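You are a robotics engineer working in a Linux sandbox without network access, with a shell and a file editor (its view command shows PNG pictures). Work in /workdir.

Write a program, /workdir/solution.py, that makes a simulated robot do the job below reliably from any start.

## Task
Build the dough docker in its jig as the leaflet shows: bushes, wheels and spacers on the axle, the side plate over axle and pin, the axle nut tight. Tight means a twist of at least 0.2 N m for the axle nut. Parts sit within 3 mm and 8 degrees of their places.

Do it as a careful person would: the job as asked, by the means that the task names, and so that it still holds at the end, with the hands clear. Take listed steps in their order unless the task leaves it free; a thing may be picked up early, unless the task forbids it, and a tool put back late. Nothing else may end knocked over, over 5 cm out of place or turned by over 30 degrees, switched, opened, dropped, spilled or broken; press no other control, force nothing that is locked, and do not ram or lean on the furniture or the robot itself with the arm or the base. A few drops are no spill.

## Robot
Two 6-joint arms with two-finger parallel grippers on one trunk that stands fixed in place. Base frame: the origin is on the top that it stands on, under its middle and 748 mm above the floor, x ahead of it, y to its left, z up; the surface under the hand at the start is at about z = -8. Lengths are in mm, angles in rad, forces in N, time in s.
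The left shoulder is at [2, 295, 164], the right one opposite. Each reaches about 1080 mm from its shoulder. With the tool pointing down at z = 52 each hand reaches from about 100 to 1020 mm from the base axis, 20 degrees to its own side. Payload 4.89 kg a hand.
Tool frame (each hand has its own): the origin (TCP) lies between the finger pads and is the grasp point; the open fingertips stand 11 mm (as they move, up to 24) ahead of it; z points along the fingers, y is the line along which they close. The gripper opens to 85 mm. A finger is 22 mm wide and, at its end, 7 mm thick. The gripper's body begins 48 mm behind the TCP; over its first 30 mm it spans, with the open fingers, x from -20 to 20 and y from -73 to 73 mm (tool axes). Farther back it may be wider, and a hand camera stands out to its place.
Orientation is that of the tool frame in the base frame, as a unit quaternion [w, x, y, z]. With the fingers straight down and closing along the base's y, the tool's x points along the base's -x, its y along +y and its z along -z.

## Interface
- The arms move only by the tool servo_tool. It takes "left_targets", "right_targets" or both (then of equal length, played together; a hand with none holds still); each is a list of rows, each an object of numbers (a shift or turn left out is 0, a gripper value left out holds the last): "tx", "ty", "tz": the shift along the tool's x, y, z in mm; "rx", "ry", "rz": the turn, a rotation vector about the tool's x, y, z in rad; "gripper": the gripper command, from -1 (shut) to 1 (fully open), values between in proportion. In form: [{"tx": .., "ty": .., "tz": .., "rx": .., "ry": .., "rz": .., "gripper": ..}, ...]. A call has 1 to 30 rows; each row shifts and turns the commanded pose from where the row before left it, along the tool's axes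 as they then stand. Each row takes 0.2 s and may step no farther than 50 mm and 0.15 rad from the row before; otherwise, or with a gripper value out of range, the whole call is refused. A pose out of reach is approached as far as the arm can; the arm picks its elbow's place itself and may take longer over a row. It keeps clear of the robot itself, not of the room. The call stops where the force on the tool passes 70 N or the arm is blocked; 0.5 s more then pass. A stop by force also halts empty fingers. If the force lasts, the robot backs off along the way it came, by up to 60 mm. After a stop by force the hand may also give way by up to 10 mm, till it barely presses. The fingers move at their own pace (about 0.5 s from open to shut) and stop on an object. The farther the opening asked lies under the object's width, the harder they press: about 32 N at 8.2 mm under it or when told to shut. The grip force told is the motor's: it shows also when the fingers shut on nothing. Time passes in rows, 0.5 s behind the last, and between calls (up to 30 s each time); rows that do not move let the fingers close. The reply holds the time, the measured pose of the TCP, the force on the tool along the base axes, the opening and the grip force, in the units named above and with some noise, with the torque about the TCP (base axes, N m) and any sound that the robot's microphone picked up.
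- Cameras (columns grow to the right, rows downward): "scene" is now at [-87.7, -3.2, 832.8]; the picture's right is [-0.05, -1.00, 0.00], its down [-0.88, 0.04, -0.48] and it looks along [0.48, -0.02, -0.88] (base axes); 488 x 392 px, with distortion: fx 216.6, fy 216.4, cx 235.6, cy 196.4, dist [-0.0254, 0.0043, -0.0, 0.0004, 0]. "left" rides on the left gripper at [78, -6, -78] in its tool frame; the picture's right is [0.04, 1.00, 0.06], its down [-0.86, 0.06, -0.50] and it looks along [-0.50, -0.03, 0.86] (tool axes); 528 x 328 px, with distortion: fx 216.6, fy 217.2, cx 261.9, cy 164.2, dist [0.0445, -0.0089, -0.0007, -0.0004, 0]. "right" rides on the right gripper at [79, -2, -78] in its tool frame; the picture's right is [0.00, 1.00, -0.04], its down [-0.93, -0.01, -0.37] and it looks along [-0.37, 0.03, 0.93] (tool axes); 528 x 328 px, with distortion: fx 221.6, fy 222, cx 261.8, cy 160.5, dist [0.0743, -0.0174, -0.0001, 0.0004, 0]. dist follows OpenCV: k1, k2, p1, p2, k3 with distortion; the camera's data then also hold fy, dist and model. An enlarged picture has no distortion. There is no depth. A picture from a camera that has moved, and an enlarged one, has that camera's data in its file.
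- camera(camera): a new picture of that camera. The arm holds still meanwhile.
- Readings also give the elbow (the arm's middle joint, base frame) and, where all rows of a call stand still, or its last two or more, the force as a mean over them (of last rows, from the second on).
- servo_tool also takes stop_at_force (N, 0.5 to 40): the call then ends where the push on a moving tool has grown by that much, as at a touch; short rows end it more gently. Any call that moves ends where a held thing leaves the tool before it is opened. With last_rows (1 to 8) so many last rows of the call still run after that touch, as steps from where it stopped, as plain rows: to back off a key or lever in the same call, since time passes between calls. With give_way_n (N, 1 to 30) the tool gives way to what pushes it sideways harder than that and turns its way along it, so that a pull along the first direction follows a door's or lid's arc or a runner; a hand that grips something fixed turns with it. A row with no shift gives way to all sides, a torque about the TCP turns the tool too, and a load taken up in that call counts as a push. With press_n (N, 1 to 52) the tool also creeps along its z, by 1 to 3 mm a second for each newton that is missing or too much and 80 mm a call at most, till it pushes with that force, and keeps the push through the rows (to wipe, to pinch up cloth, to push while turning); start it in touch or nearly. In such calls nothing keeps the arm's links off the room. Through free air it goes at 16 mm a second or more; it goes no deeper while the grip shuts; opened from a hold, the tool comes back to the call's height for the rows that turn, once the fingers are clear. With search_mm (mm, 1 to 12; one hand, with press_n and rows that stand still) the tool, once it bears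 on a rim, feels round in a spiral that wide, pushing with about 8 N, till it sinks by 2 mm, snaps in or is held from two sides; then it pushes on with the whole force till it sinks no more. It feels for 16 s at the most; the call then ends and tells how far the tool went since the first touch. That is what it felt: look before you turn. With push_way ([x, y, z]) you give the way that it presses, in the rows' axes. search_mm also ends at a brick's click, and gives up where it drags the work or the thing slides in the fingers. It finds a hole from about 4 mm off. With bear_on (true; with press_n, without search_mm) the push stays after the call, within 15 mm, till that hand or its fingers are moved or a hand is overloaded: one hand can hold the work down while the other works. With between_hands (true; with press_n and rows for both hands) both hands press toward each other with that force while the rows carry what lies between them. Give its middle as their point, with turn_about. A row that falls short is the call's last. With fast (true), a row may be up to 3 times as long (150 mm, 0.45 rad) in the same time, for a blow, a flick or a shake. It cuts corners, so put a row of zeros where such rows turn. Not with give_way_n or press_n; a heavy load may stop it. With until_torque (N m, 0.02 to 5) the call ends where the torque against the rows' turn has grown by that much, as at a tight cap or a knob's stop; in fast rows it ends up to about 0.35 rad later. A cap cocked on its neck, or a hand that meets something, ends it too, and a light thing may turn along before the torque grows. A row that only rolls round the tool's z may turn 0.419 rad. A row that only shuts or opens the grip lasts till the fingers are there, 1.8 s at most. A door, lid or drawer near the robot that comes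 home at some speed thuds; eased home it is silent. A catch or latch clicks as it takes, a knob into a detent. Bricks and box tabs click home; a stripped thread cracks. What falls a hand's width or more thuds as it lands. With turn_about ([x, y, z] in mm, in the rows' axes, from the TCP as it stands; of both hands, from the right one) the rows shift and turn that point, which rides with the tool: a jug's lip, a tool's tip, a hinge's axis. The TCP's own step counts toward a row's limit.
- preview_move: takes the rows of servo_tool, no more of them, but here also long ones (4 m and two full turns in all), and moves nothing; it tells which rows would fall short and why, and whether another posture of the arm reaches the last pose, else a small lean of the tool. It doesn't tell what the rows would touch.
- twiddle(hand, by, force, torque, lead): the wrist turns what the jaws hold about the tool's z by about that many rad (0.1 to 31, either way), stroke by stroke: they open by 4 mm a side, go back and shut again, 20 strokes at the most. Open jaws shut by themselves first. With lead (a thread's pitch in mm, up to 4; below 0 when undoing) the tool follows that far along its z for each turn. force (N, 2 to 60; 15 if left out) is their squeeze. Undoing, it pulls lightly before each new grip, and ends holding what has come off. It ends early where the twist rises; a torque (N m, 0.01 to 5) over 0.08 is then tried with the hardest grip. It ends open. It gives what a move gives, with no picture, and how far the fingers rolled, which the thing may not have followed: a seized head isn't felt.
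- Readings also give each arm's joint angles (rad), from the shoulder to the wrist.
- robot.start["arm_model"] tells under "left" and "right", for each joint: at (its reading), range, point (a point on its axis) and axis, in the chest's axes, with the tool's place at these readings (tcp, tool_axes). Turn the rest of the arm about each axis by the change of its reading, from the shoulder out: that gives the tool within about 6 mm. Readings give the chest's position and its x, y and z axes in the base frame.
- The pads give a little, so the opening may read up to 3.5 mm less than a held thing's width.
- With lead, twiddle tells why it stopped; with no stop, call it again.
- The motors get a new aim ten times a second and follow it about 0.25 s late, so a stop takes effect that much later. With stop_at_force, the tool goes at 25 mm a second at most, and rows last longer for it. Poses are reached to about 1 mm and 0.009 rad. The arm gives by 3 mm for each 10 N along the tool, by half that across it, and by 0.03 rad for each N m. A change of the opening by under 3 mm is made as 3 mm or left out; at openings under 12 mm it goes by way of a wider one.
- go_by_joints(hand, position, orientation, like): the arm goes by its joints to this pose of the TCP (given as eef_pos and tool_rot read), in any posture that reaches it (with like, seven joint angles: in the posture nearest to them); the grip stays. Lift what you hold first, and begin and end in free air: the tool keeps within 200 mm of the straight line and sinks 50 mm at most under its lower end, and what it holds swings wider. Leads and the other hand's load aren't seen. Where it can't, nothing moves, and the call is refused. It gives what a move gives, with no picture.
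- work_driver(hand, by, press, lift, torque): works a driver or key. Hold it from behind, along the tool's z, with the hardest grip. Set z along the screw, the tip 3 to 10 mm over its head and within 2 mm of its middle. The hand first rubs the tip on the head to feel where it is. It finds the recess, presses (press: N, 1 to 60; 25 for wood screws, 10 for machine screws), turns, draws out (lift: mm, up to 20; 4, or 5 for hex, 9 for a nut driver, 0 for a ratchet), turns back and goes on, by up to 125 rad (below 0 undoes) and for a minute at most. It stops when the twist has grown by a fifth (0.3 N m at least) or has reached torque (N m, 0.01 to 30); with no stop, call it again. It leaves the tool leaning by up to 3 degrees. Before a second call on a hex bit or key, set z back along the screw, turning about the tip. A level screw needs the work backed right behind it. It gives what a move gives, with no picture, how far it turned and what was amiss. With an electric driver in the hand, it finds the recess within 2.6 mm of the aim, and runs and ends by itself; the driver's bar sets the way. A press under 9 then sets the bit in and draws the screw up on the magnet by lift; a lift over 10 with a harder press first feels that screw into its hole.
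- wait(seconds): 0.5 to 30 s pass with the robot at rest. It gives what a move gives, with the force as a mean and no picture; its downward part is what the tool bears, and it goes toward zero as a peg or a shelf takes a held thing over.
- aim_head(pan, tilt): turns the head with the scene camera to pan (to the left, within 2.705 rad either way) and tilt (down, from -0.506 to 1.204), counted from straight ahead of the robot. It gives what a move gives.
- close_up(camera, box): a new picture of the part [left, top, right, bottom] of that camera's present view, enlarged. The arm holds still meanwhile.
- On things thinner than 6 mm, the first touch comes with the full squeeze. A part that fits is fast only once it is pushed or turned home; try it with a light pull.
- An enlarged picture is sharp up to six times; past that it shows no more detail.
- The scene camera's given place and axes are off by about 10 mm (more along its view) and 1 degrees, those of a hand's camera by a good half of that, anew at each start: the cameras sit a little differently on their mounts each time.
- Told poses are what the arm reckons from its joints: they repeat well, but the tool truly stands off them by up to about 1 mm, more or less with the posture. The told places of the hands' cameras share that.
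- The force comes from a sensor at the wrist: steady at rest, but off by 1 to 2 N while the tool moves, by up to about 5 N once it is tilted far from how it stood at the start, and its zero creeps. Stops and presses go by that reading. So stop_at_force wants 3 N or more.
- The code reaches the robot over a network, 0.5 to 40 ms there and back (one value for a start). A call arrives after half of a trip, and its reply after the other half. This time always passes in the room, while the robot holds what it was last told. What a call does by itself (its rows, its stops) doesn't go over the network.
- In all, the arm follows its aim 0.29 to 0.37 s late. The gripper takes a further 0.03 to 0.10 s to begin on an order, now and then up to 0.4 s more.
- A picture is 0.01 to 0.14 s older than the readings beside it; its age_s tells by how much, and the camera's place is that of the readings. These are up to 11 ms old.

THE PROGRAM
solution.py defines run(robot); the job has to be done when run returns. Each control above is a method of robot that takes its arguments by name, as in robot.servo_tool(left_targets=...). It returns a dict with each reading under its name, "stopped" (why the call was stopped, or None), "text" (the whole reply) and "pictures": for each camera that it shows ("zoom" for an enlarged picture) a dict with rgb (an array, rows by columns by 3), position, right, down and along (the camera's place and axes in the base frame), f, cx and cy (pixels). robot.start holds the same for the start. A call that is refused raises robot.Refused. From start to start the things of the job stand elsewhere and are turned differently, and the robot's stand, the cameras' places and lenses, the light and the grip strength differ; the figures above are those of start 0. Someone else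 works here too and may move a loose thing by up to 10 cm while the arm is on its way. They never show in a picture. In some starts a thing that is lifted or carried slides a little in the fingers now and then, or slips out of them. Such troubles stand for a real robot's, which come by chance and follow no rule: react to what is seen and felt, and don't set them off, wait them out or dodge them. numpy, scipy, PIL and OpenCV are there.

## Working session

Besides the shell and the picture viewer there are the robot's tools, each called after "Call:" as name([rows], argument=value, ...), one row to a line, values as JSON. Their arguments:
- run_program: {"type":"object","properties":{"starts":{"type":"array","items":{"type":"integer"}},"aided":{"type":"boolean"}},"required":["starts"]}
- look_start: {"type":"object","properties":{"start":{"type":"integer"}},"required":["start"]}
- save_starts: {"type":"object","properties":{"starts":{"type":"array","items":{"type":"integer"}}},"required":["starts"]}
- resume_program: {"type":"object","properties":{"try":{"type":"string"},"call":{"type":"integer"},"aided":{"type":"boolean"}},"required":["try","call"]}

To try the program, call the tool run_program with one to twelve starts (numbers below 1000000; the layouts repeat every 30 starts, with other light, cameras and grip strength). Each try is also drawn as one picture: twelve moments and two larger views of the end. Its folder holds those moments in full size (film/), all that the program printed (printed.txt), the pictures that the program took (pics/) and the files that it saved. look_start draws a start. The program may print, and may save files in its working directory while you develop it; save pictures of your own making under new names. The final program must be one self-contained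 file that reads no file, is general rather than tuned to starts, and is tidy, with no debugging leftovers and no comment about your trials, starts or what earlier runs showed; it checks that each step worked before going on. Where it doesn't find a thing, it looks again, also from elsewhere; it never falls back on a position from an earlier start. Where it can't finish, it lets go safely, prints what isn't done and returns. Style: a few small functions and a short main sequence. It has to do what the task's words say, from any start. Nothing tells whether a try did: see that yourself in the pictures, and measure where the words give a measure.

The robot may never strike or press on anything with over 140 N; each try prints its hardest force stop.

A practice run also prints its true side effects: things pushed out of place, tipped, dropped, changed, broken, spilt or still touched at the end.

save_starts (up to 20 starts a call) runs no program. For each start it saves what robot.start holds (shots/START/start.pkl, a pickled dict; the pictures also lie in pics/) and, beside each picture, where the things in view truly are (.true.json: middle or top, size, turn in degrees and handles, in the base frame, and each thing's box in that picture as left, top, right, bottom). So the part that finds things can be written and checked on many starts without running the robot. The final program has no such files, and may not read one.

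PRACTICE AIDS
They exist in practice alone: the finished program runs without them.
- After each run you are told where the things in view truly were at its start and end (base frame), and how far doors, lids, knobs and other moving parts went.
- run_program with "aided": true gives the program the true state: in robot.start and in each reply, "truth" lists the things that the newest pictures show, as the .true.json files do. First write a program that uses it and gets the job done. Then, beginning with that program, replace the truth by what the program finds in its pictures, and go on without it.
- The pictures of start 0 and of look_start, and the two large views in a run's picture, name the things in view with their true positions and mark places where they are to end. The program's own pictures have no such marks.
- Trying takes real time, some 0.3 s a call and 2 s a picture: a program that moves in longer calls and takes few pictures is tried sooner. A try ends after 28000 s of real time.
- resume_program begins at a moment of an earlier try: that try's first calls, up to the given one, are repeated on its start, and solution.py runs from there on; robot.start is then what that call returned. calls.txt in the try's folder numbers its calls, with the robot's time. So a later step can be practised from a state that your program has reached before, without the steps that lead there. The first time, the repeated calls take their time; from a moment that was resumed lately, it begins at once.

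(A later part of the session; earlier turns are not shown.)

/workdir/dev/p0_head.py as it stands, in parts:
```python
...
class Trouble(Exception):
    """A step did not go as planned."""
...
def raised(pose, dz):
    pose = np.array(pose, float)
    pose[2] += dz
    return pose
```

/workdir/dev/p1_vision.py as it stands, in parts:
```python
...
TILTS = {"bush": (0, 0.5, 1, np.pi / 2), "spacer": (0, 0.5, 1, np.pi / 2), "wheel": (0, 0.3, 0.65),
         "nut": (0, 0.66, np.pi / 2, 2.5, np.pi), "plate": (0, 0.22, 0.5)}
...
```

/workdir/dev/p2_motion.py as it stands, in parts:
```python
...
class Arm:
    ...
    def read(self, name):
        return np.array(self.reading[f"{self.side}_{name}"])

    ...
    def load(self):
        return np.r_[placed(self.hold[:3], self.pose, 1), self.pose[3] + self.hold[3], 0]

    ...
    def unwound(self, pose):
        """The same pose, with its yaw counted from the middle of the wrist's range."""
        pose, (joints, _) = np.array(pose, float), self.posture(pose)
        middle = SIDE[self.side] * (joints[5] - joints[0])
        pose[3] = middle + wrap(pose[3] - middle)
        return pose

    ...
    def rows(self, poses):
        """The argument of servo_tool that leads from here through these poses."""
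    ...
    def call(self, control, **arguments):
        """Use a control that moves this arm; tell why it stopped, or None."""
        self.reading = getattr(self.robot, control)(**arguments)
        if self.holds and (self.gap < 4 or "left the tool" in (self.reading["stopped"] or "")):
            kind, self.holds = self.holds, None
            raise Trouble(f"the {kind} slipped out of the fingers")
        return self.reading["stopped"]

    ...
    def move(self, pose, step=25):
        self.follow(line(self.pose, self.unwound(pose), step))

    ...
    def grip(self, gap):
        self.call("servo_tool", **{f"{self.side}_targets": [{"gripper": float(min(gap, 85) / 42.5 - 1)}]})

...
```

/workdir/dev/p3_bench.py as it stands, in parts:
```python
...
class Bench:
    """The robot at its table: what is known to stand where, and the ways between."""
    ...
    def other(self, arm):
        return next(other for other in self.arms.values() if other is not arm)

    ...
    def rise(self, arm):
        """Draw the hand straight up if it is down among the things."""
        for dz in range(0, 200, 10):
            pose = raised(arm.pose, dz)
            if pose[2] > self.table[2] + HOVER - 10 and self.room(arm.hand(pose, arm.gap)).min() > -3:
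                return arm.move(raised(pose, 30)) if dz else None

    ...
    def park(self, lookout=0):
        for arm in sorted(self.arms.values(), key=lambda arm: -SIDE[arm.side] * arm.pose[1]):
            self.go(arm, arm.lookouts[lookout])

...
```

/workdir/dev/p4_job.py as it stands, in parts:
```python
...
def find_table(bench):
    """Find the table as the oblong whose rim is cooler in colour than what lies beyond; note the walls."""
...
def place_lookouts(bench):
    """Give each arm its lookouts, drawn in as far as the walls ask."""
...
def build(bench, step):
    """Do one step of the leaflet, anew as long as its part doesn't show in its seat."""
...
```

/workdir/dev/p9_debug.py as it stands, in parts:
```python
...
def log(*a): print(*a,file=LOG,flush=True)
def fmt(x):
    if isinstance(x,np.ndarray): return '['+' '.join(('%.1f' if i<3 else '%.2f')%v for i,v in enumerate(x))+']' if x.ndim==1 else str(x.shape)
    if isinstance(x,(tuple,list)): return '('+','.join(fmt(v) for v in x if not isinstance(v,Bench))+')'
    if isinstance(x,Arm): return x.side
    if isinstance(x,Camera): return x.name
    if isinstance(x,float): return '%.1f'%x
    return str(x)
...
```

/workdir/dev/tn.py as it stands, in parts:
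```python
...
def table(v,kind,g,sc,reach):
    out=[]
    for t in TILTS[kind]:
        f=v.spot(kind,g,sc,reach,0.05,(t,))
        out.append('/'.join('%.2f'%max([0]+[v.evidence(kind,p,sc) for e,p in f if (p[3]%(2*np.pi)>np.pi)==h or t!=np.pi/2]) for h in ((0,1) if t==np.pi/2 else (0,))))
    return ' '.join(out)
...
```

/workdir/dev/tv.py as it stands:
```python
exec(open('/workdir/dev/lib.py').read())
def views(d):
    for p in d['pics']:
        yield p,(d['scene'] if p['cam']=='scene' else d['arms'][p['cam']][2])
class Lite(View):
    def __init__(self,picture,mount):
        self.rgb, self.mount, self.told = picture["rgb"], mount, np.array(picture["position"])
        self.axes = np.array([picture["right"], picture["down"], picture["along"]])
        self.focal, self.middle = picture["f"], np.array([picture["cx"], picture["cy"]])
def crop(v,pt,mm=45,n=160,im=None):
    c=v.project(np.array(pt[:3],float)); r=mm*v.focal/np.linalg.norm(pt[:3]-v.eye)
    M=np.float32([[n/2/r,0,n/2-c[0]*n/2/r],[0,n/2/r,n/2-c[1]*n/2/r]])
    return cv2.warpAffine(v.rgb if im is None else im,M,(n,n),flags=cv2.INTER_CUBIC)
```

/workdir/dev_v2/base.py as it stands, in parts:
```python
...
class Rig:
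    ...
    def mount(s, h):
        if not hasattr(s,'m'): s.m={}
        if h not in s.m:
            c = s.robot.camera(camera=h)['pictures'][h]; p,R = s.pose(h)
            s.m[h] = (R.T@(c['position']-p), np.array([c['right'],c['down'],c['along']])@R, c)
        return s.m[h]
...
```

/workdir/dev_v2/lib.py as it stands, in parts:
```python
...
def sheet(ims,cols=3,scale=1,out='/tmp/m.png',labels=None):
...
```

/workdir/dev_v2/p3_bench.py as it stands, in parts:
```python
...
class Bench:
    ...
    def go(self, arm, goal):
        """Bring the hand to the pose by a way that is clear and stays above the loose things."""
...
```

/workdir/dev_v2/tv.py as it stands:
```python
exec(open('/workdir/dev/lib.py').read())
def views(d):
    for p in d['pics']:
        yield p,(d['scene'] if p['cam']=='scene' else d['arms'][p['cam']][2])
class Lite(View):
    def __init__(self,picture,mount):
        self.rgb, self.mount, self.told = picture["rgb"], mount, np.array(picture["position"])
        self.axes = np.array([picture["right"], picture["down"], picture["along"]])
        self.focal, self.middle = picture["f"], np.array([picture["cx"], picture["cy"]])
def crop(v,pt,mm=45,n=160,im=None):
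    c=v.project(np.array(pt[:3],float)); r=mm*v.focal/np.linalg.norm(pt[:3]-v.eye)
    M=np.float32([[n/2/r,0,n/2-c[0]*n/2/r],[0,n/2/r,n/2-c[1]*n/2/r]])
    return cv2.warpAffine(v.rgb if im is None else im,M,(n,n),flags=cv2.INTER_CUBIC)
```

```bash
cd /workdir/dev; cat > x_slip.py <<'E'


# experiment: resume an earlier try with its calibration, let the held part fall on the way, and recover it
import glob
def adopt(robot):
    b=Bench(robot); me=robot.start['pictures']['scene']['position']
    for f in sorted(glob.glob('/workdir/dev/cal/*.pkl')):
        d=pickle.load(open(f,'rb'))
        if np.linalg.norm(np.subtract(d['eye'],me))<1: break
    else: raise SystemExit('no calibration')
    five=lambda p:np.r_[p[:4],0]
    find_table(b); place_lookouts(b)
    b.fixtures.update({k:(five(p),s) for k,(p,s) in d['fix'].items()}); b.scene.mount[:]=d['scene']
    b.scale=d['fix']['jig'][1]; b.table[2]=d['fix']['jig'][0][2]
    for s,a in b.arms.items(): a.frame,a.scale,a.camera.mount[:]=five(d['arms'][s][0]),*d['arms'][s][1:]
    return b
def _run(robot):
    b=adopt(robot); rng=np.random.default_rng(SEED+int(abs(robot.start['left_eef_pos'][0])*10)); real=line_up; left=[]
    def dropper(bench,arm,goal):
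        if not left: return real(bench,arm,goal)
        share=left.pop(0)
        if share>=1:
            pose=real(bench,arm,goal); arm.move(raised(arm.pose,(share-1)*100)); arm.holds=None; arm.grip(85); log('DROPPED over the axle'); print('drop',share); raise Trouble('dropped')
        top=arm.unwound(np.r_[goal[:2],arm.frame[2]+215,goal[3],0]); b.go(b.other(arm),b.other(arm).lookouts[0]); b.rise(arm)
        def follow(way):
            i=max(int(share*len(way)),1); rows=arm.rows(way[:min(i+2,30)]); r=rows[arm.side+'_targets']; r[max(len(r)-4,0)]['gripper']=1.0
            arm.holds=None; arm.call('servo_tool',**rows); log('DROPPED at',fmt(way[i])); print('drop',share)
        arm.follow=follow
        try: b.go(arm,top)
        finally: del arm.follow
        raise Trouble('dropped')
    globals()['line_up']=dropper
    for step,drops in PLAN:
        left[:]=drops
        for n in range(3):
            try: build(b,step); print('built',step); break
            except Trouble as t:
                print('GAVE UP',t)
                if 'seen' in str(t): return
    b.park()
E
mkdir -p cal; cat > mkcal.py <<'E'
import pickle,sys,glob
for r in sys.argv[1:]:
    d=pickle.load(open(f'/workdir/runs/{r}/dbg.pkl','rb'))
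    pickle.dump(dict(eye=[p for p in d['pics'] if p['cam']=='scene'][0]['position'],**{k:d[k] for k in ('fix','scene','arms')}),open(f'/workdir/dev/cal/{r}.pkl','wb'))
E
python3 mkcal.py 012_start1 012_start3 012_start4; cd ..; for s in 1 3 4; do grep -B3 "^> build (1[12])" runs/012_start$s/log.txt | cut -c1-100; done
```

```text
  SIGHT 331 bush [280.2 -67.5 134.4 0.07] -> ('[-0.3 -0.1 0.0 -0.07]', 'score 0.66')
< seated True cpu 0.1
< build None cpu 1.0
> build (11)
--
  SIGHT 371 plate [305.3 -65.4 143.7 0.06] -> ('[0.6 0.1 0.0 -0.00]', 'score 0.69')
< seated True cpu 0.2
< build None cpu 13.8
> build (12)
  SIGHT 317 bush [269.6 -63.0 134.2 0.02] -> ('[-1.4 0.5 0.0 -0.02]', 'score 0.59')
< seated True cpu 0.1
< build None cpu 0.8
> build (11)
--
  SIGHT 397 plate [295.2 -62.5 144.6 0.02] -> ('[-0.4 0.2 0.0 -0.00]', 'score 0.61')
< seated True cpu 0.2
< build None cpu 28.3
> build (12)
  SIGHT 389 bush [287.6 -30.6 136.5 -0.20] -> ('[-1.4 -0.1 0.0 0.20]', 'score 0.61')
< seated True cpu 0.1
< build None cpu 32.4
> build (11)
--
  SIGHT 410 plate [312.1 -35.3 146.1 -0.20] -> ('[0.7 -0.1 0.0 3.14]', 'score 0.73')
< seated True cpu 0.2
< build None cpu 1.1
> build (12)
```

```bash
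cd /workdir; cat /tmp/bash_jobs.1000/7a780eddf54e/stderr | tail -5; cat > dev/an2.py <<'E'
exec(open('/workdir/dev/tv.py').read())
C=pickle.load(open('/workdir/dev/feat.pkl','rb')); R=pickle.load(open('/workdir/dev/cand.pkl','rb')); ims=[];lab=[]
for kind in TILTS:
    L=[c for c in C if c['kind']==kind]
    L=[c for c in L if not any(d['n']==c['n'] and d['score']>c['score'] and np.linalg.norm((d['place']-c['place'])[:2])<45 for d in L)]
    T=sorted([c for c in L if c['dist']<36],key=lambda c:c['score']); F=sorted([c for c in L if c['dist']>=36],key=lambda c:-c['score'])
    print(kind,'true',len(T),np.array([c['score'] for c in T[:12]]),'\n  false',len(F),np.array([c['score'] for c in F[:16]]))
    for c in T[:5]+F[:9]+[T[-1]]*(9-len(F[:9])):
        j=R[c['n']][0]; v=Lite(j[1],j[2])
        ims.append(crop(v,raised(c['place'],8),n=130)); lab.append('%s %s %.1f\n%.2f %s\n%d %d'%(c['name'],kind,c['place'][4],c['score'],c['dist']<36,*c['place'][:2]))
sheet(ims,14,labels=lab)
E
python3 dev/an2.py
```

```text
real	10m14.456s
user	20m6.054s
sys	0m7.253s
bush true 42 [0.38 0.42 0.44 0.78 0.79 0.85 0.85 0.86 0.87 0.87 0.87 0.88] 
  false 309 [0.88 0.77 0.74 0.74 0.73 0.7  0.7  0.68 0.68 0.67 0.67 0.66 0.65 0.65 0.65 0.65]
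spacer true 76 [0.42 0.63 0.7  0.82 0.99 1.01 1.02 1.02 1.02 1.03 1.03 1.03] 
  false 1 [1.09]
wheel true 101 [0.62 0.63 0.68 0.72 0.73 0.79 0.79 0.82 0.82 0.83 0.84 0.85] 
  false 1 [0.35]
nut true 23 [0.45 0.57 0.65 0.72 0.84 0.87 0.87 0.87 0.88 1.03 1.06 1.07] 
  false 130 [0.83 0.83 0.82 0.79 0.77 0.74 0.72 0.7  0.67 0.67 0.67 0.67 0.66 0.66 0.66 0.66]
plate true 29 [0.41 0.41 0.62 0.72 0.73 0.73 0.82 0.82 0.83 0.85 0.85 0.86] 
  false 287 [0.54 0.54 0.54 0.54 0.54 0.54 0.53 0.53 0.52 0.52 0.51 0.5  0.5  0.5  0.5  0.5 ]
```

View /tmp/m.png

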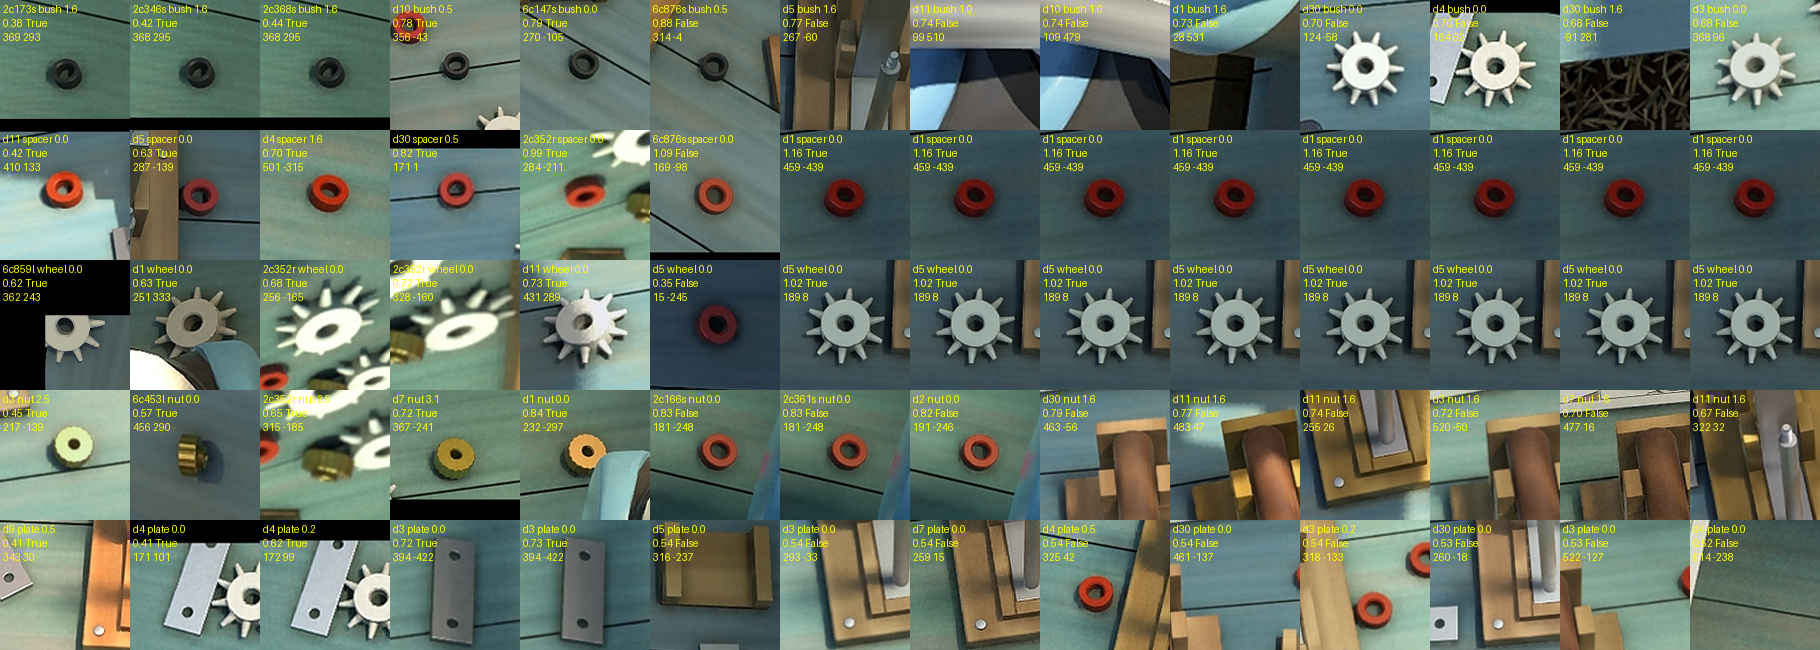

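```bash
cd /workdir/dev; wc -l p*.py x_slip.py; cat mk.sh; cat p0_head.py p1_vision.py
```

```text
   45 p0_head.py
  327 p1_vision.py
  179 p2_motion.py
  153 p3_bench.py
  422 p4_job.py
   65 p9_debug.py
   12 ph.py
   15 pl.py
   40 x_slip.py
 1258 total
#!/bin/bash
cd /workdir/dev; cat p0_head.py p1_vision.py p2_motion.py p3_bench.py p4_job.py "$@" > ../solution.py; python3 -m py_compile ../solution.py && wc -l ../solution.py
"""Build the dough docker in its jig: stack the roller, lay the side plate on, tighten the nut.

Lengths are in mm and angles in rad. A thing's place is (x, y, z of its foot, yaw, tilt). A tool pose is
(x, y, z, yaw, lean): fingers down at lean 0, and a positive lean brings the hand camera on top.
"""
import itertools
from collections import namedtuple

import cv2
import numpy as np
from scipy.ndimage import binary_opening, map_coordinates, maximum_filter
from scipy.optimize import least_squares
from scipy.spatial.distance import cdist
from scipy.spatial.transform import Rotation


class Trouble(Exception):
    """A step did not go as planned."""


def turn(yaw):
    c, s = np.cos(yaw), np.sin(yaw)
    return np.array([[c, -s, 0], [s, c, 0], [0, 0, 1]])


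def tip(angle):
    c, s = np.cos(angle), np.sin(angle)
    return np.array([[c, 0, s], [0, 1, 0], [-s, 0, c]])


def wrap(angle, period=2 * np.pi):
    return (angle + period / 2) % period - period / 2


def best(options):
    """What the best of these (merit, thing) pairs holds; None if there are none."""
    return max(options, key=lambda option: option[0], default=(0, None))[1]


def raised(pose, dz):
    pose = np.array(pose, float)
    pose[2] += dz
    return pose


# ---------------------------------------------------------------- the things' shapes

def circle(radius, z, x=0, y=0, count=32):
    angle = np.linspace(0, 2 * np.pi, count + 1)
    return np.c_[x + radius * np.cos(angle), y + radius * np.sin(angle), np.full(count + 1, z)]


def stroke(corners, count):
    sides = [np.linspace(a, b, count, endpoint=False) for a, b in zip(corners, corners[1:])]
    return np.vstack(sides + [corners[-1]])


def oblong(x0, x1, half, z, count=10):
    return stroke([(x0, -half, z), (x1, -half, z), (x1, half, z), (x0, half, z), (x0, -half, z)], count)


BORE = [(7.0, 0), (5.9, 1.2)]
SPIKE = stroke([(19, -2.8, 7.5), (27.6, -1.5, 7.5), (27.6, 1.5, 7.5), (19, 2.8, 7.5)], 3)

# A shape is a list of (outline, depth): a solid that reaches so far down from its outline, or at
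# depth 0 only a line. All but the leaflet share one scale, which is measured at the jig.
SHAPES = {
    "bush": [(circle(9.1, 10, count=48), 10)] + [(circle(r, 10 - d, count=24), 0) for r, d in BORE],
    "spacer": [(circle(11.8, 10, count=48), 10)] + [(circle(r, 10 - d, count=24), 0) for r, d in BORE],
    "wheel": [(circle(17.2, 14), 4)] + [(circle(r, 14 - d, count=20), 0) for r, d in BORE]
             + [(SPIKE @ turn(k * np.pi / 5), 0) for k in range(10)],
    "nut": [(circle(12.95, 15, count=48), 10), (circle(6.5, 4.9, count=24), 5)]
           + [(circle(r, z, count=16), 0) for r, z in ((4.3, 15), (3.3, 14), (4.3, -0.2), (3.3, -0.2))],
    "plate": [(oblong(-39, 39, 13, 5, 14), 5)] + [(circle(3.8, 5, x, count=20), 0) for x in (-26, 26)],
    "jig": [(oblong(-34.7, 205, 50, 14.4, 24), 0)]
           + [(circle(3.4, 17, x, y, 8), 0) for x in (-24, 110) for y in (-39, 39)]
           + [(stroke([(30, w, 22), (-w, w, 22), (-w, -w, 22), (30, -w, 22)], 6), 0) for w in (13, 23.4)],
    "frame": [(circle(5.15, 152.2), 30), (circle(3.1, 166.2, count=12), 14), (circle(1.9, 167.5, count=16), 0),
              (oblong(47, 57, 13, 151.8), 30), (circle(3.1, 160.4, 52, count=16), 8.6),
              (circle(2.0, 161.5, 52, count=16), 0)],
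    "leaflet": [(stroke([(-97, -212, 3), (58, -212, 267), (58, 212, 267), (-97, 212, 3), (-97, -212, 3)], 40), 0)],
}
SYMMETRY = {"wheel": np.pi / 5, "plate": np.pi}
RADIUS = {"bush": 9.1, "spacer": 11.8, "wheel": 27.6, "nut": 13, "plate": 39}
HEIGHT = {"bush": 10, "spacer": 10, "wheel": 14, "nut": 15, "plate": 5}
WAIST = {"bush": 5, "spacer": 5, "wheel": 7, "nut": 10, "plate": 2.5}
# The tilts at which a part is looked for: one that has fallen may lean, stand on its rim or lie upside down.
TILTS = {"bush": (0, 0.5, 1, np.pi / 2), "spacer": (0, 0.5, 1, np.pi / 2), "wheel": (0, 0.3, 0.65),
         "nut": (0, 0.66, np.pi / 2, 2.5, np.pi), "plate": (0, 0.22, 0.5)}

# How a part is known: the least evidence from afar, the low and high limits of its tint, and the mix of log
# colours in which it stands out from the table. A tint is log(red * blue / green ** 2), log(red / blue) and
# log(brightness / that of the surroundings).
LOOKS = {"bush": (0.56, (-0.5, -0.75, -9), (0.3, 0.5, 0), (-1, -1, -1)),
         "spacer": (0.5, (0.15, 0.25, -9), (9, 9, 9), (1, -1, 0)),
         "wheel": (0.44, (-0.5, -0.75, -9), (0.3, 0.65, 9), (1, 1, 1)),
         "nut": (0.56, (-9, 0.1, -9), (-0.1, 9, 9), (0.2, 0.8, -1)),
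         "plate": (0.58, (-0.5, -0.9, -9), (0.3, 0.7, 9), (0, 0, 0))}


def hidden(points, eye, outline, depth):
    """Which points have this convex solid between them and the eye."""
    along = np.diff(outline, axis=0)
    normals = np.cross(along / np.linalg.norm(along, axis=1)[:, None], [0, 0, 1])
    limits = np.r_[(normals * outline[1:]).sum(1) - 0.05, outline[0, 2] - 1.5, depth - outline[0, 2]]
    normals = np.vstack([normals, [0, 0, 1], [0, 0, -1]])
    rate = (eye - points) @ normals.T + 1e-9
    crossing = (limits - points @ normals.T) / rate
    return np.where(rate < 0, crossing, 0).max(1) < np.where(rate > 0, crossing, 1).min(1)


def tilting(kind, tilt):
    """The turn and the shift that tilt a shape about its waist and keep its lowest point at its foot."""
    if not tilt:
        return np.eye(3), np.zeros(3)
    corners = np.vstack([outline - [0, 0, dz] for outline, depth in SHAPES[kind]
                         for dz in (0, 14 if kind == "wheel" and depth else depth)])
    return tip(tilt), np.array([-WAIST[kind] * np.sin(tilt), 0, -(corners @ tip(tilt)[2]).min()])


def edges(kind, place, scale, eye):
    """The edges of a thing that show from the eye, as short segments, tilted but not yet placed."""
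    axes, shift = tilting(kind, place[4])
    eye, lines = ((eye - place[:3]) @ turn(place[3]) / scale - shift) @ axes, []
    for outline, depth in SHAPES[kind]:
        lines.append(outline)
        if 5 <= depth < 20:
            lines.append(outline - [0, 0, depth])
        if depth > 5:
            facing = np.cross(np.diff(outline, axis=0), eye - outline[1:])[:, 2] < 0
            lines += [stroke([p, p - [0, 0, depth]], int(depth / 3))
                      for p in outline[:-1][facing != np.roll(facing, 1)]]
    segments = np.vstack([np.stack([points[:-1], points[1:]], 1) for points in lines])
    for outline, depth in SHAPES[kind]:
        if depth:
            segments = segments[~hidden(segments.mean(1), eye, outline, depth)]
    return segments @ axes.T + shift


def change(kind, old, new):
    """The least shift, turn and tilt that bring a part from one place to the other."""
    period = 2 * np.pi if 0 < new[4] < np.pi else SYMMETRY.get(kind, 1e-6)
    return np.r_[(new - old)[:3], wrap(new[3] - old[3], period), new[4] - old[4]]


def placed(points, place, scale):
    return scale * np.asarray(points) @ turn(place[3]).T + place[:3]


# ---------------------------------------------------------------- seeing

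def gradients(rgb):
    """The products xx, xy, yy of the colour gradients."""
    smooth = cv2.GaussianBlur(np.sqrt(rgb.astype(np.float32) + 8), (0, 0), 1)
    x, y = cv2.Sobel(smooth, -1, 1, 0) / 8, cv2.Sobel(smooth, -1, 0, 1) / 8
    return (x * x).sum(2), (x * y).sum(2), (y * y).sum(2)


def doubled(segments):
    """Cosine and sine of twice the angle of each segment's normal."""
    along = segments[:, 1] - segments[:, 0]
    angle = 2 * np.arctan2(along[:, 0], -along[:, 1])
    return np.c_[np.cos(angle), np.sin(angle)]


class View:
    """An enlarged picture. The mount corrects its camera's told place (mm) and axes (0.01 rad)."""

    def __init__(self, picture, mount):
        self.rgb, self.mount, self.told = picture["rgb"], mount, np.array(picture["position"])
        self.axes = np.array([picture["right"], picture["down"], picture["along"]])
        self.focal, self.middle = picture["f"], np.array([picture["cx"], picture["cy"]])
        self.products = gradients(self.rgb)
        self.grain = 3 * np.median(self.products[0] + self.products[2]) + 1e-3

    @property
    def eye(self):
        return self.told + self.mount[:3] @ self.axes

    def project(self, points):
        local = (points - self.eye) @ self.axes.T @ cv2.Rodrigues(self.mount[3:] / 100)[0].T
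        return self.middle + self.focal * local[..., :2] / local[..., 2:]

    def shows(self, points):
        pixels = self.project(points)
        return ((pixels > 1) & (pixels < np.array(self.rgb.shape[1::-1]) - 2)).all(-1)

    def colour(self, points):
        column, row = self.project(points).T
        return np.array([map_coordinates(c, [row, column], float, 1, "nearest") for c in self.rgb.transpose(2, 0, 1)]).T

    def plan(self, corner, size, cell):
        """The edges' doubled directions, redrawn on a level grid that starts at this corner."""
        square = np.float32([[0, 0], [size[0], 0], size, [0, size[1]]])
        warp = cv2.getPerspectiveTransform(np.float32(self.project(corner + np.c_[square * cell, [0] * 4])), square)
        blur = 0.4 * cell * self.focal / np.linalg.norm(corner - self.eye)
        rgb = cv2.GaussianBlur(self.rgb.astype(np.float32), (0, 0), blur)
        xx, xy, yy = gradients(cv2.warpPerspective(rgb, warp, size, borderValue=[np.nan] * 3))
        floor = 3 * np.nanmedian(np.append(xx + yy, 0)) + 1e-3
        return np.nan_to_num(np.dstack([xx - yy, 2 * xy]) / (xx + yy + floor)[..., None]).astype(np.float32)

    def match(self, kind, guess, scale, reach, yaws, cell):
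        """(score, place) for each spot within reach of the guess where the shape fits, best first."""
        level = guess[2] + scale * np.mean([outline[:, 2].mean() for outline, _ in SHAPES[kind]])
        drawn, steps = [], int(reach / cell)
        for yaw in yaws:
            place = np.r_[guess[:3], yaw, guess[4]]
            rays = placed(edges(kind, place, scale, self.eye), place, scale) - self.eye
            drawn.append((self.eye + rays * (level - self.eye[2]) / rays[..., 2:])[..., :2] / cell)
        low = np.vstack(drawn).min((0, 1))
        width, height = (np.vstack(drawn).max((0, 1)) - low).astype(int) + 2
        field = self.plan(np.r_[(low - steps) * cell, level], (width + 2 * steps, height + 2 * steps), cell)
        scores = []
        for segments in drawn:
            column, row = np.round(segments.mean(1) - low).astype(int).T
            weight = np.minimum(np.linalg.norm(segments[:, 1] - segments[:, 0], axis=1), 2)[:, None]
            pattern = weight * (doubled(segments) - np.average(doubled(segments), 0, weight[:, 0]))
            template = np.zeros((height, width, 2), np.float32)
            np.add.at(template, (row, column), pattern / (pattern * doubled(segments)).sum())
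            scores.append(cv2.matchTemplate(field, template, cv2.TM_CCORR))
        best, which = np.max(scores, 0), np.argmax(scores, 0)
        peaks = sorted(zip(*np.nonzero(best == maximum_filter(best, 9))), key=lambda p: -best[p])[:8]
        return [(best[j, i], np.array([guess[0] + (i - steps) * cell, guess[1] + (j - steps) * cell, guess[2],
                                       yaws[which[j, i]], guess[4]])) for j, i in peaks]

    def snap(self, kind, place, scale, reach):
        """For each edge of the shape: its point, the picture's edge next to it, its normal and a weight."""
        segments = edges(kind, place, scale, self.eye)
        pixels = self.project(placed(segments, place, scale))
        normal = (pixels[:, 1] - pixels[:, 0]) @ [[0, 1], [-1, 0]]
        normal /= np.linalg.norm(normal, axis=1)[:, None]
        offset = np.linspace(-2 * reach, 2 * reach, 41)
        probe = pixels.mean(1)[:, None] + offset[:, None] * normal[:, None]
        xx, xy, yy = (map_coordinates(p, [probe[..., 1], probe[..., 0]], order=1) for p in self.products)
        nx, ny = normal[:, :1], normal[:, 1:]
        strength = np.sqrt(np.abs(xx * nx * nx + 2 * xy * nx * ny + yy * ny * ny))
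        strength *= (strength == maximum_filter(strength, (1, 3), mode="constant", cval=np.inf))
        strength *= np.exp(-(offset / reach) ** 2 / 2)
        found = probe[np.arange(len(probe)), strength.argmax(1)]
        return segments.mean(1), found, normal * np.minimum(strength.max(1) / 0.15, 1)[:, None]

    def misfit(self, snapped, place, scale):
        points, found, normal = snapped
        return ((self.project(placed(points, place, scale)) - found) * normal).sum(1)

    def refine(self, kind, place, scale):
        """The place, shifted and turned on its level till the shape lies on the picture's edges."""
        free = np.array([1, 1, 0, 0.03 * (0 < place[4] < np.pi or kind in (*SYMMETRY, "frame")), 0])
        for reach in (3, 1.5):
            snapped = self.snap(kind, place, scale, reach)
            fit = least_squares(lambda x: np.r_[self.misfit(snapped, place + x * free, scale), 0.1 * x],
                                np.zeros(5), loss="cauchy", f_scale=reach / 2)
            place = place + fit.x * free
        return place

    def scores(self, kind, place, scale):
        """For eight directions, how well the picture's edges run along the shape's, from 0 (chance) to 1."""
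        pixels = self.project(placed(edges(kind, place, scale, self.eye), place, scale))
        xx, xy, yy = (map_coordinates(p, pixels.mean(1).T[::-1], order=1) for p in self.products)
        agreement = (np.c_[xx - yy, 2 * xy] * doubled(pixels)).sum(1) / (xx + yy + self.grain)
        lengths = np.linalg.norm(pixels[:, 1] - pixels[:, 0], axis=1)
        weights = lengths * (1 + circle(1, 0, count=8)[1:, :2] @ doubled(pixels).T) ** 3
        return weights @ agreement / weights.sum(1)

    def shades(self, kind, place, scale):
        """The log colours of the pixels within the shape's silhouette, and of those in a band round it."""
        (axes, shift), mask = tilting(kind, place[4]), np.zeros(self.rgb.shape[:2], np.uint8)
        for outline, depth in SHAPES[kind]:
            corners = placed(np.vstack([outline, outline - [0, 0, depth]]) @ axes.T + shift, place, scale)
            cv2.fillConvexPoly(mask, cv2.convexHull(np.int32(16 * self.project(corners))), 1, shift=4)
        band = maximum_filter(mask, 1 + 2 * int(1 + 5 * self.focal / np.linalg.norm(place[:3] - self.eye)))
        return np.log(self.rgb[mask > 0] + 5.0), np.log(self.rgb[band > mask] + 5.0)

    def evidence(self, kind, place, scale):
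        """How much edges and colours speak for such a part at the place."""
        (inside, around), (_, low, high, mix) = self.shades(kind, place, scale), LOOKS[kind]
        if not len(inside) or not len(around):
            return 0
        (red, green, blue), scores = np.median(inside, 0), self.scores(kind, place, scale)
        tint = np.array([red + blue - 2 * green, red - blue, green - np.median(around[:, 1])])
        between = (np.median(inside @ mix) + np.median(around @ mix)) / 2
        contrast = np.subtract(*(np.clip(shades @ mix - between, -0.1, 0.1).mean() for shades in (inside, around)))
        return ((tint > low) & (tint < high)).all() * ((scores.min() + scores.mean()) / 2 + 3 * max(contrast - 0.1, 0))

    def spot(self, kind, middle, scale, reach, least, tilts=(0,), levels=(0,)):
        """(merit, place) wherever near the middle such a part shows, at one of the tilts and levels."""
        found, yaws = [], np.arange(0, np.pi, 0.08 if kind in SYMMETRY else 0.2)
        for tilt, level in itertools.product(tilts, levels):
            askew, guess = 0 < tilt < np.pi, np.r_[raised(middle, level)[:3], 0, tilt]
            for half in [yaws, yaws + np.pi] if askew else [yaws[yaws < SYMMETRY.get(kind, 0.01)]]:
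                peaks = self.match(kind, guess, scale, reach, half, 0.8 if reach > 30 else 0.4)
                for place in [self.refine(kind, peak, scale) for fit, peak in peaks if fit >= min(0.35, peaks[0][0])]:
                    evidence = self.evidence(kind, place, scale)
                    collar_shows = kind == "nut" and (self.eye - place[:3]) @ turn(place[3]) @ tip(tilt)[:, 2] < 0
                    if evidence > least:
                        found.append((evidence + 0.1 * collar_shows - 0.05 * askew - 0.004 * level, place))
        return found


def calibrate(sightings, jig, scale, doubt):
    """Fit a camera's mount to its (view, kind) sightings of jig and frame; give their places and scale.

    The doubt, from 0 to 1, tells how far the given place and scale may be changed for that.
    """
    spread = np.r_[7, 7, 10, 1.2, 1.2, 1.2, doubt * np.array([30, 30, 8, 0.1, 0, 0.04, 1, 1, 0, 0.01, 0])]
    prior, fit = np.r_[np.zeros(6), jig, scale, np.zeros(5)], np.zeros(17)

    def unpack(x):
        x = prior + x * spread
        sightings[0][0].mount[:] = x[:6]
        return {"jig": x[6:11], "frame": x[6:11] + x[12:]}, x[11]

    def misfit(x):
        places, size = unpack(x)
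        return np.concatenate([view.misfit(snapped, places[kind], size) for (view, kind), snapped
                               in zip(sightings, snaps)] + [np.repeat(x * reach / 3, 16)])

    for search, reach in ((50, 5), (0, 4), (20, 4), (0, 3), (8, 3), (0, 2), (0, 1.5), (0, 1.5)):
        (places, scale), snaps = unpack(fit), []
        for view, kind in sightings:
            place = places[kind]
            if search:
                yaws = place[3] + np.linspace(-1, 1, 9) * search / 600
                place = view.match(kind, place, scale, search, yaws, 1.2 if kind == "jig" else 0.5)[0][1]
            snaps.append(view.snap(kind, place, scale, reach))
        fit = least_squares(misfit, fit, loss="soft_l1" if search else "cauchy", f_scale=reach / 2).x
    places, scale = unpack(fit)
    if np.mean([view.scores(kind, places[kind], scale) for view, kind in sightings]) < 0.45:
        raise Trouble("the pictures of the jig do not agree")
    return places, scale


class Camera:
    """One camera, with the correction of its mount."""

    def __init__(self, robot, name, arm=None):
        self.robot, self.name, self.arm = robot, name, arm
        self.mount, self.lens = np.zeros(6), robot.start["pictures"][name]
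        origin, axes = self.carrier()
        self.offset = (self.lens["position"] - origin) @ axes
        self.axes = np.array([self.lens[k] for k in ("right", "down", "along")]) @ axes

    def carrier(self):
        return (self.arm.read("eef_pos"), self.arm.axes) if self.arm else (np.zeros(3), np.eye(3))

    def slope(self, place):
        """How far the line of sight to this place runs along x and y for each mm that it rises."""
        origin, axes = self.carrier()
        ray = origin + axes @ self.offset - raised(place, 8)[:3]
        return ray[:2] / ray[2]

    def look(self, points, margin):
        """A close-up of these points and a level margin round them, or None if they are out of view."""
        points = np.vstack([np.atleast_2d(points) + margin * np.array([x, y, 0])
                            for x, y in ((1, 0), (0, 1), (-1, 0), (0, -1))])
        origin, axes = self.carrier()
        local = ((points - origin) @ axes - self.offset) @ self.axes.T - self.mount[:3]
        local = local @ cv2.Rodrigues(self.mount[3:] / 100)[0].T
        pixels = [self.lens["cx"], self.lens["cy"]] + self.lens["f"] * local[:, :2] / local[:, 2:]
        size, middle = np.array(self.lens["rgb"].shape[1::-1]), (pixels.min(0) + pixels.max(0)) / 2
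        if local[:, 2].min() < 20 or (middle < 0).any() or (middle > size).any():
            return None
        least = max(1 / 6, self.lens["f"] / local[:, 2].mean() / 5)
        half = size / 2 * np.clip(1.08 * (np.ptp(pixels, axis=0) / size).max(), least, 0.95)
        middle = np.clip(middle, half, size - half)
        reply = self.robot.close_up(camera=self.name, box=[float(v) for v in np.r_[middle - half, middle + half]])
        return View(reply["pictures"]["zoom"], self.mount)

    def look_at(self, kind, place, scale, margin):
        return self.look(placed(np.vstack([outline for outline, _ in SHAPES[kind]]), place, scale), margin)
```

```bash
cd /workdir/dev; cat p2_motion.py
```

```text
# ---------------------------------------------------------------- the arms

SIDE = {"left": 1, "right": -1}
DOWN = np.diag([-1.0, 1.0, -1.0])
UPPER_ARM, FOREARM, WRIST_OFFSET, WRIST_LINK, TOOL_LENGTH = 425, 392, 134, 100, 242
JOINT_LIMITS = np.array([[-2.2, -1.5, 0.3, -1.0, 0.4, -2.95], [2.2, 1.7, 2.76, 4.6, 2.75, 2.95]])
MAST = [((0, 0, 20), (0, 0, 170), 48), ((-20, 0, 200), (-110, 0, 800), 45)]
ROW_KEYS = ("tx", "ty", "tz", "rx", "ry", "rz")


def tool_axes(pose):
    return turn(pose[3]) @ DOWN @ tip(pose[4])


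def fingertip(gap):
    """How far the fingertips stand ahead of the TCP at this opening."""
    return np.interp(gap, [0, 22, 35, 50, 65, 75, 85], [24, 24.2, 23.3, 21.1, 17.8, 14.8, 11])


def balls(capsules):
    """Rows of (x, y, z, radius) that fill the given (end, end, radius) capsules."""
    return np.vstack([np.linspace([*a, r], [*b, r], int(np.linalg.norm(np.subtract(a, b)) / r) + 2)
                      for a, b, r in capsules])


def hand_balls(pose, gap, load=0):
    """Balls that fill the hand with its camera and a load of this radius."""
    half, end = gap / 2, fingertip(gap)
    capsules = [((0, -25, -68), (0, 25, -68), 20), ((0, 0, -112), (0, 0, -260), 43),
                ((-45, 0, -98), (-45, 0, -115), 23), ((45, 0, -108), (86, 0, -92), 25)]
    if load:
        capsules.append(((5 - load, 0, end - 4), (load - 5, 0, end - 4), 5))
    for s in (-1, 1):
        capsules += [((-8, s * (half + 4), end - 4), (8, s * (half + 4), end - 4), 4),
                     ((0, s * (half + 7), end - 14), (0, s * (half + 7), end - 45), 9),
                     ((0, s * (half + 15), end - 52), (0, s * (46 + half / 4), -60), 17)]
    body = balls(capsules)
    body[:, :3] = body[:, :3] @ tool_axes(pose).T + pose[:3]
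    return body


def gap_between(a, b):
    return (cdist(a[:, :3], b[:, :3]) - a[:, 3:] - b[:, 3]).min()


def line(a, b, step=40):
    """The poses that lead from a to b in even steps."""
    span = np.subtract(b, a)
    count = max(np.linalg.norm(span[:3]) / step, np.linalg.norm(span[3:]) / 0.13)
    return np.linspace(a, b, int(count) + 2)[1:]


class Arm:
    """One arm: its readings, its geometry and its moves."""

    def __init__(self, robot, side):
        self.robot, self.side, self.reading = robot, side, robot.start
        self.base = np.add(robot.start["chest position"], robot.start["arm_model"][side]["point"][0])
        self.camera = Camera(robot, side, self)
        self.lookouts = self.parked = None  # its poses for searching the table, and its body at the first of them
        self.frame = self.scale = None  # the docker frame's place and size, as this hand has measured them
        self.holds = self.hold = None  # the kind of part in the fingers, and its place against the hand

    def read(self, name):
        return np.array(self.reading[f"{self.side}_{name}"])

    @property
    def gap(self):
        return float(self.read("finger_gap"))

    @property
    def axes(self):
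        return Rotation.from_quat(np.roll(self.read("tool_rot"), -1)).as_matrix()

    @property
    def pose(self):
        axes = self.axes
        yaw, lean = np.arctan2(-axes[0, 1], axes[1, 1]), np.arctan2(axes[2, 0], -axes[2, 2])
        return self.unwound([*self.read("eef_pos"), yaw, lean])

    @property
    def load(self):
        return np.r_[placed(self.hold[:3], self.pose, 1), self.pose[3] + self.hold[3], 0]

    def hand(self, pose, gap):
        return hand_balls(pose, gap, RADIUS.get(self.holds, 0))

    def body(self, pose):
        """Balls that fill what the other arm has to keep off, with this one at the pose."""
        arm = np.vstack([balls(self.posture(pose)[1]), hand_balls(pose, 85)])
        return np.vstack([arm + [0, 0, 0, 32], balls(MAST)])

    def unwound(self, pose):
        """The same pose, with its yaw counted from the middle of the wrist's range."""
        pose, (joints, _) = np.array(pose, float), self.posture(pose)
        middle = SIDE[self.side] * (joints[5] - joints[0])
        pose[3] = middle + wrap(pose[3] - middle)
        return pose

    def posture(self, pose):
        """The joint angles at this pose, elbow up, and the links as capsules from the base out."""
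        mirror, axes = np.diag([1, -SIDE[self.side], 1]), tool_axes(pose)
        wrist = pose[:3] - TOOL_LENGTH * axes[:, 2]
        x, y, z = mirror @ (wrist - self.base)
        ahead = np.sqrt(max(x * x + y * y - WRIST_OFFSET ** 2, 0))
        pan = np.arctan2(y, x) - np.arctan2(WRIST_OFFSET, ahead)
        rest = turn(-pan) @ mirror @ axes @ mirror @ DOWN
        pitch, bend, roll = Rotation.from_matrix(rest).as_euler("YXZ")
        out, up = ahead - WRIST_LINK * np.cos(pitch), z + WRIST_LINK * np.sin(pitch)
        fold = np.arccos(np.clip((out ** 2 + up ** 2 - UPPER_ARM ** 2 - FOREARM ** 2)
                                 / (2 * UPPER_ARM * FOREARM), -1, 1))
        lift = np.arctan2(out, up) - np.arctan2(FOREARM * np.sin(fold), UPPER_ARM + FOREARM * np.cos(fold))
        ex, ez = UPPER_ARM * np.sin(lift), UPPER_ARM * np.cos(lift)
        links = [((0, 0, -130), (0, 0, 0), 72), ((0, 0, 0), (0, 155, 0), 62), ((0, 138, 0), (ex, 138, ez), 52),
                 ((ex, 25, ez), (ex, 145, ez), 60), ((ex, 7, ez), (out, 7, up), 42),
                 ((out, -10, up), (out, WRIST_OFFSET, up), 45),
                 ((out, WRIST_OFFSET, up), (ahead, WRIST_OFFSET, z), 48)]
        frame = mirror @ turn(pan)
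        return (np.array([pan, lift, fold, lift + fold - pitch, np.pi / 2 - bend, -roll]),
                [(self.base + frame @ a, self.base + frame @ b, r) for a, b, r in links])

    def rows(self, poses):
        """The argument of servo_tool that leads from here through these poses."""
        rows, place, axes = [], self.read("eef_pos"), self.axes
        for pose in poses:
            twist = Rotation.from_matrix(axes.T @ tool_axes(pose)).as_rotvec()
            rows.append(dict(zip(ROW_KEYS, map(float, [*(axes.T @ (pose[:3] - place)), *twist]))))
            place, axes = pose[:3], tool_axes(pose)
        return {f"{self.side}_targets": rows}

    def reaches(self, poses):
        thinned = poses[::-(len(poses) // 30 + 1)][::-1]
        return "fall short" not in self.robot.preview_move(**self.rows(thinned))["text"]

    def call(self, control, **arguments):
        """Use a control that moves this arm; tell why it stopped, or None."""
        self.reading = getattr(self.robot, control)(**arguments)
        if self.holds and (self.gap < 4 or "left the tool" in (self.reading["stopped"] or "")):
            kind, self.holds = self.holds, None
            raise Trouble(f"the {kind} slipped out of the fingers")
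        return self.reading["stopped"]

    def follow(self, poses):
        """Go through the poses, and aim at the last one anew while the hand is off it."""
        for first in range(0, len(poses) + 60, 30):
            stop = self.call("servo_tool", **self.rows(poses[min(first, len(poses) - 1):first + 30]))
            if stop:
                raise Trouble(stop)
            off = np.linalg.norm(self.pose[:3] - poses[:first + 30][-1][:3])
            if off > 20:
                break
            if off < 2.5 and first + 30 >= len(poses):
                return
        raise Trouble(f"the {self.side} hand fell short")

    def move(self, pose, step=25):
        self.follow(line(self.pose, self.unwound(pose), step))

    def feel(self, pose, force, step=3):
        """Move straight toward the pose; tell whether a touch ended the move."""
        step = max(step, np.linalg.norm(pose[:3] - self.pose[:3]) / 29)
        rows = self.rows(line(self.pose, self.unwound(pose), step))
        stop = self.call("servo_tool", **rows, stop_at_force=force)
        if stop and "force" not in stop:
            raise Trouble(stop)
        return bool(stop)

    def grip(self, gap):
        self.call("servo_tool", **{f"{self.side}_targets": [{"gripper": float(min(gap, 85) / 42.5 - 1)}]})

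    def let_go(self):
        self.holds = None
        self.grip(self.gap + 12)

    def search(self):
        """Bear down lightly and feel round till the load sinks."""
        self.call("servo_tool", **{f"{self.side}_targets": [{"tz": 0}] * 2}, press_n=8, search_mm=3)
```

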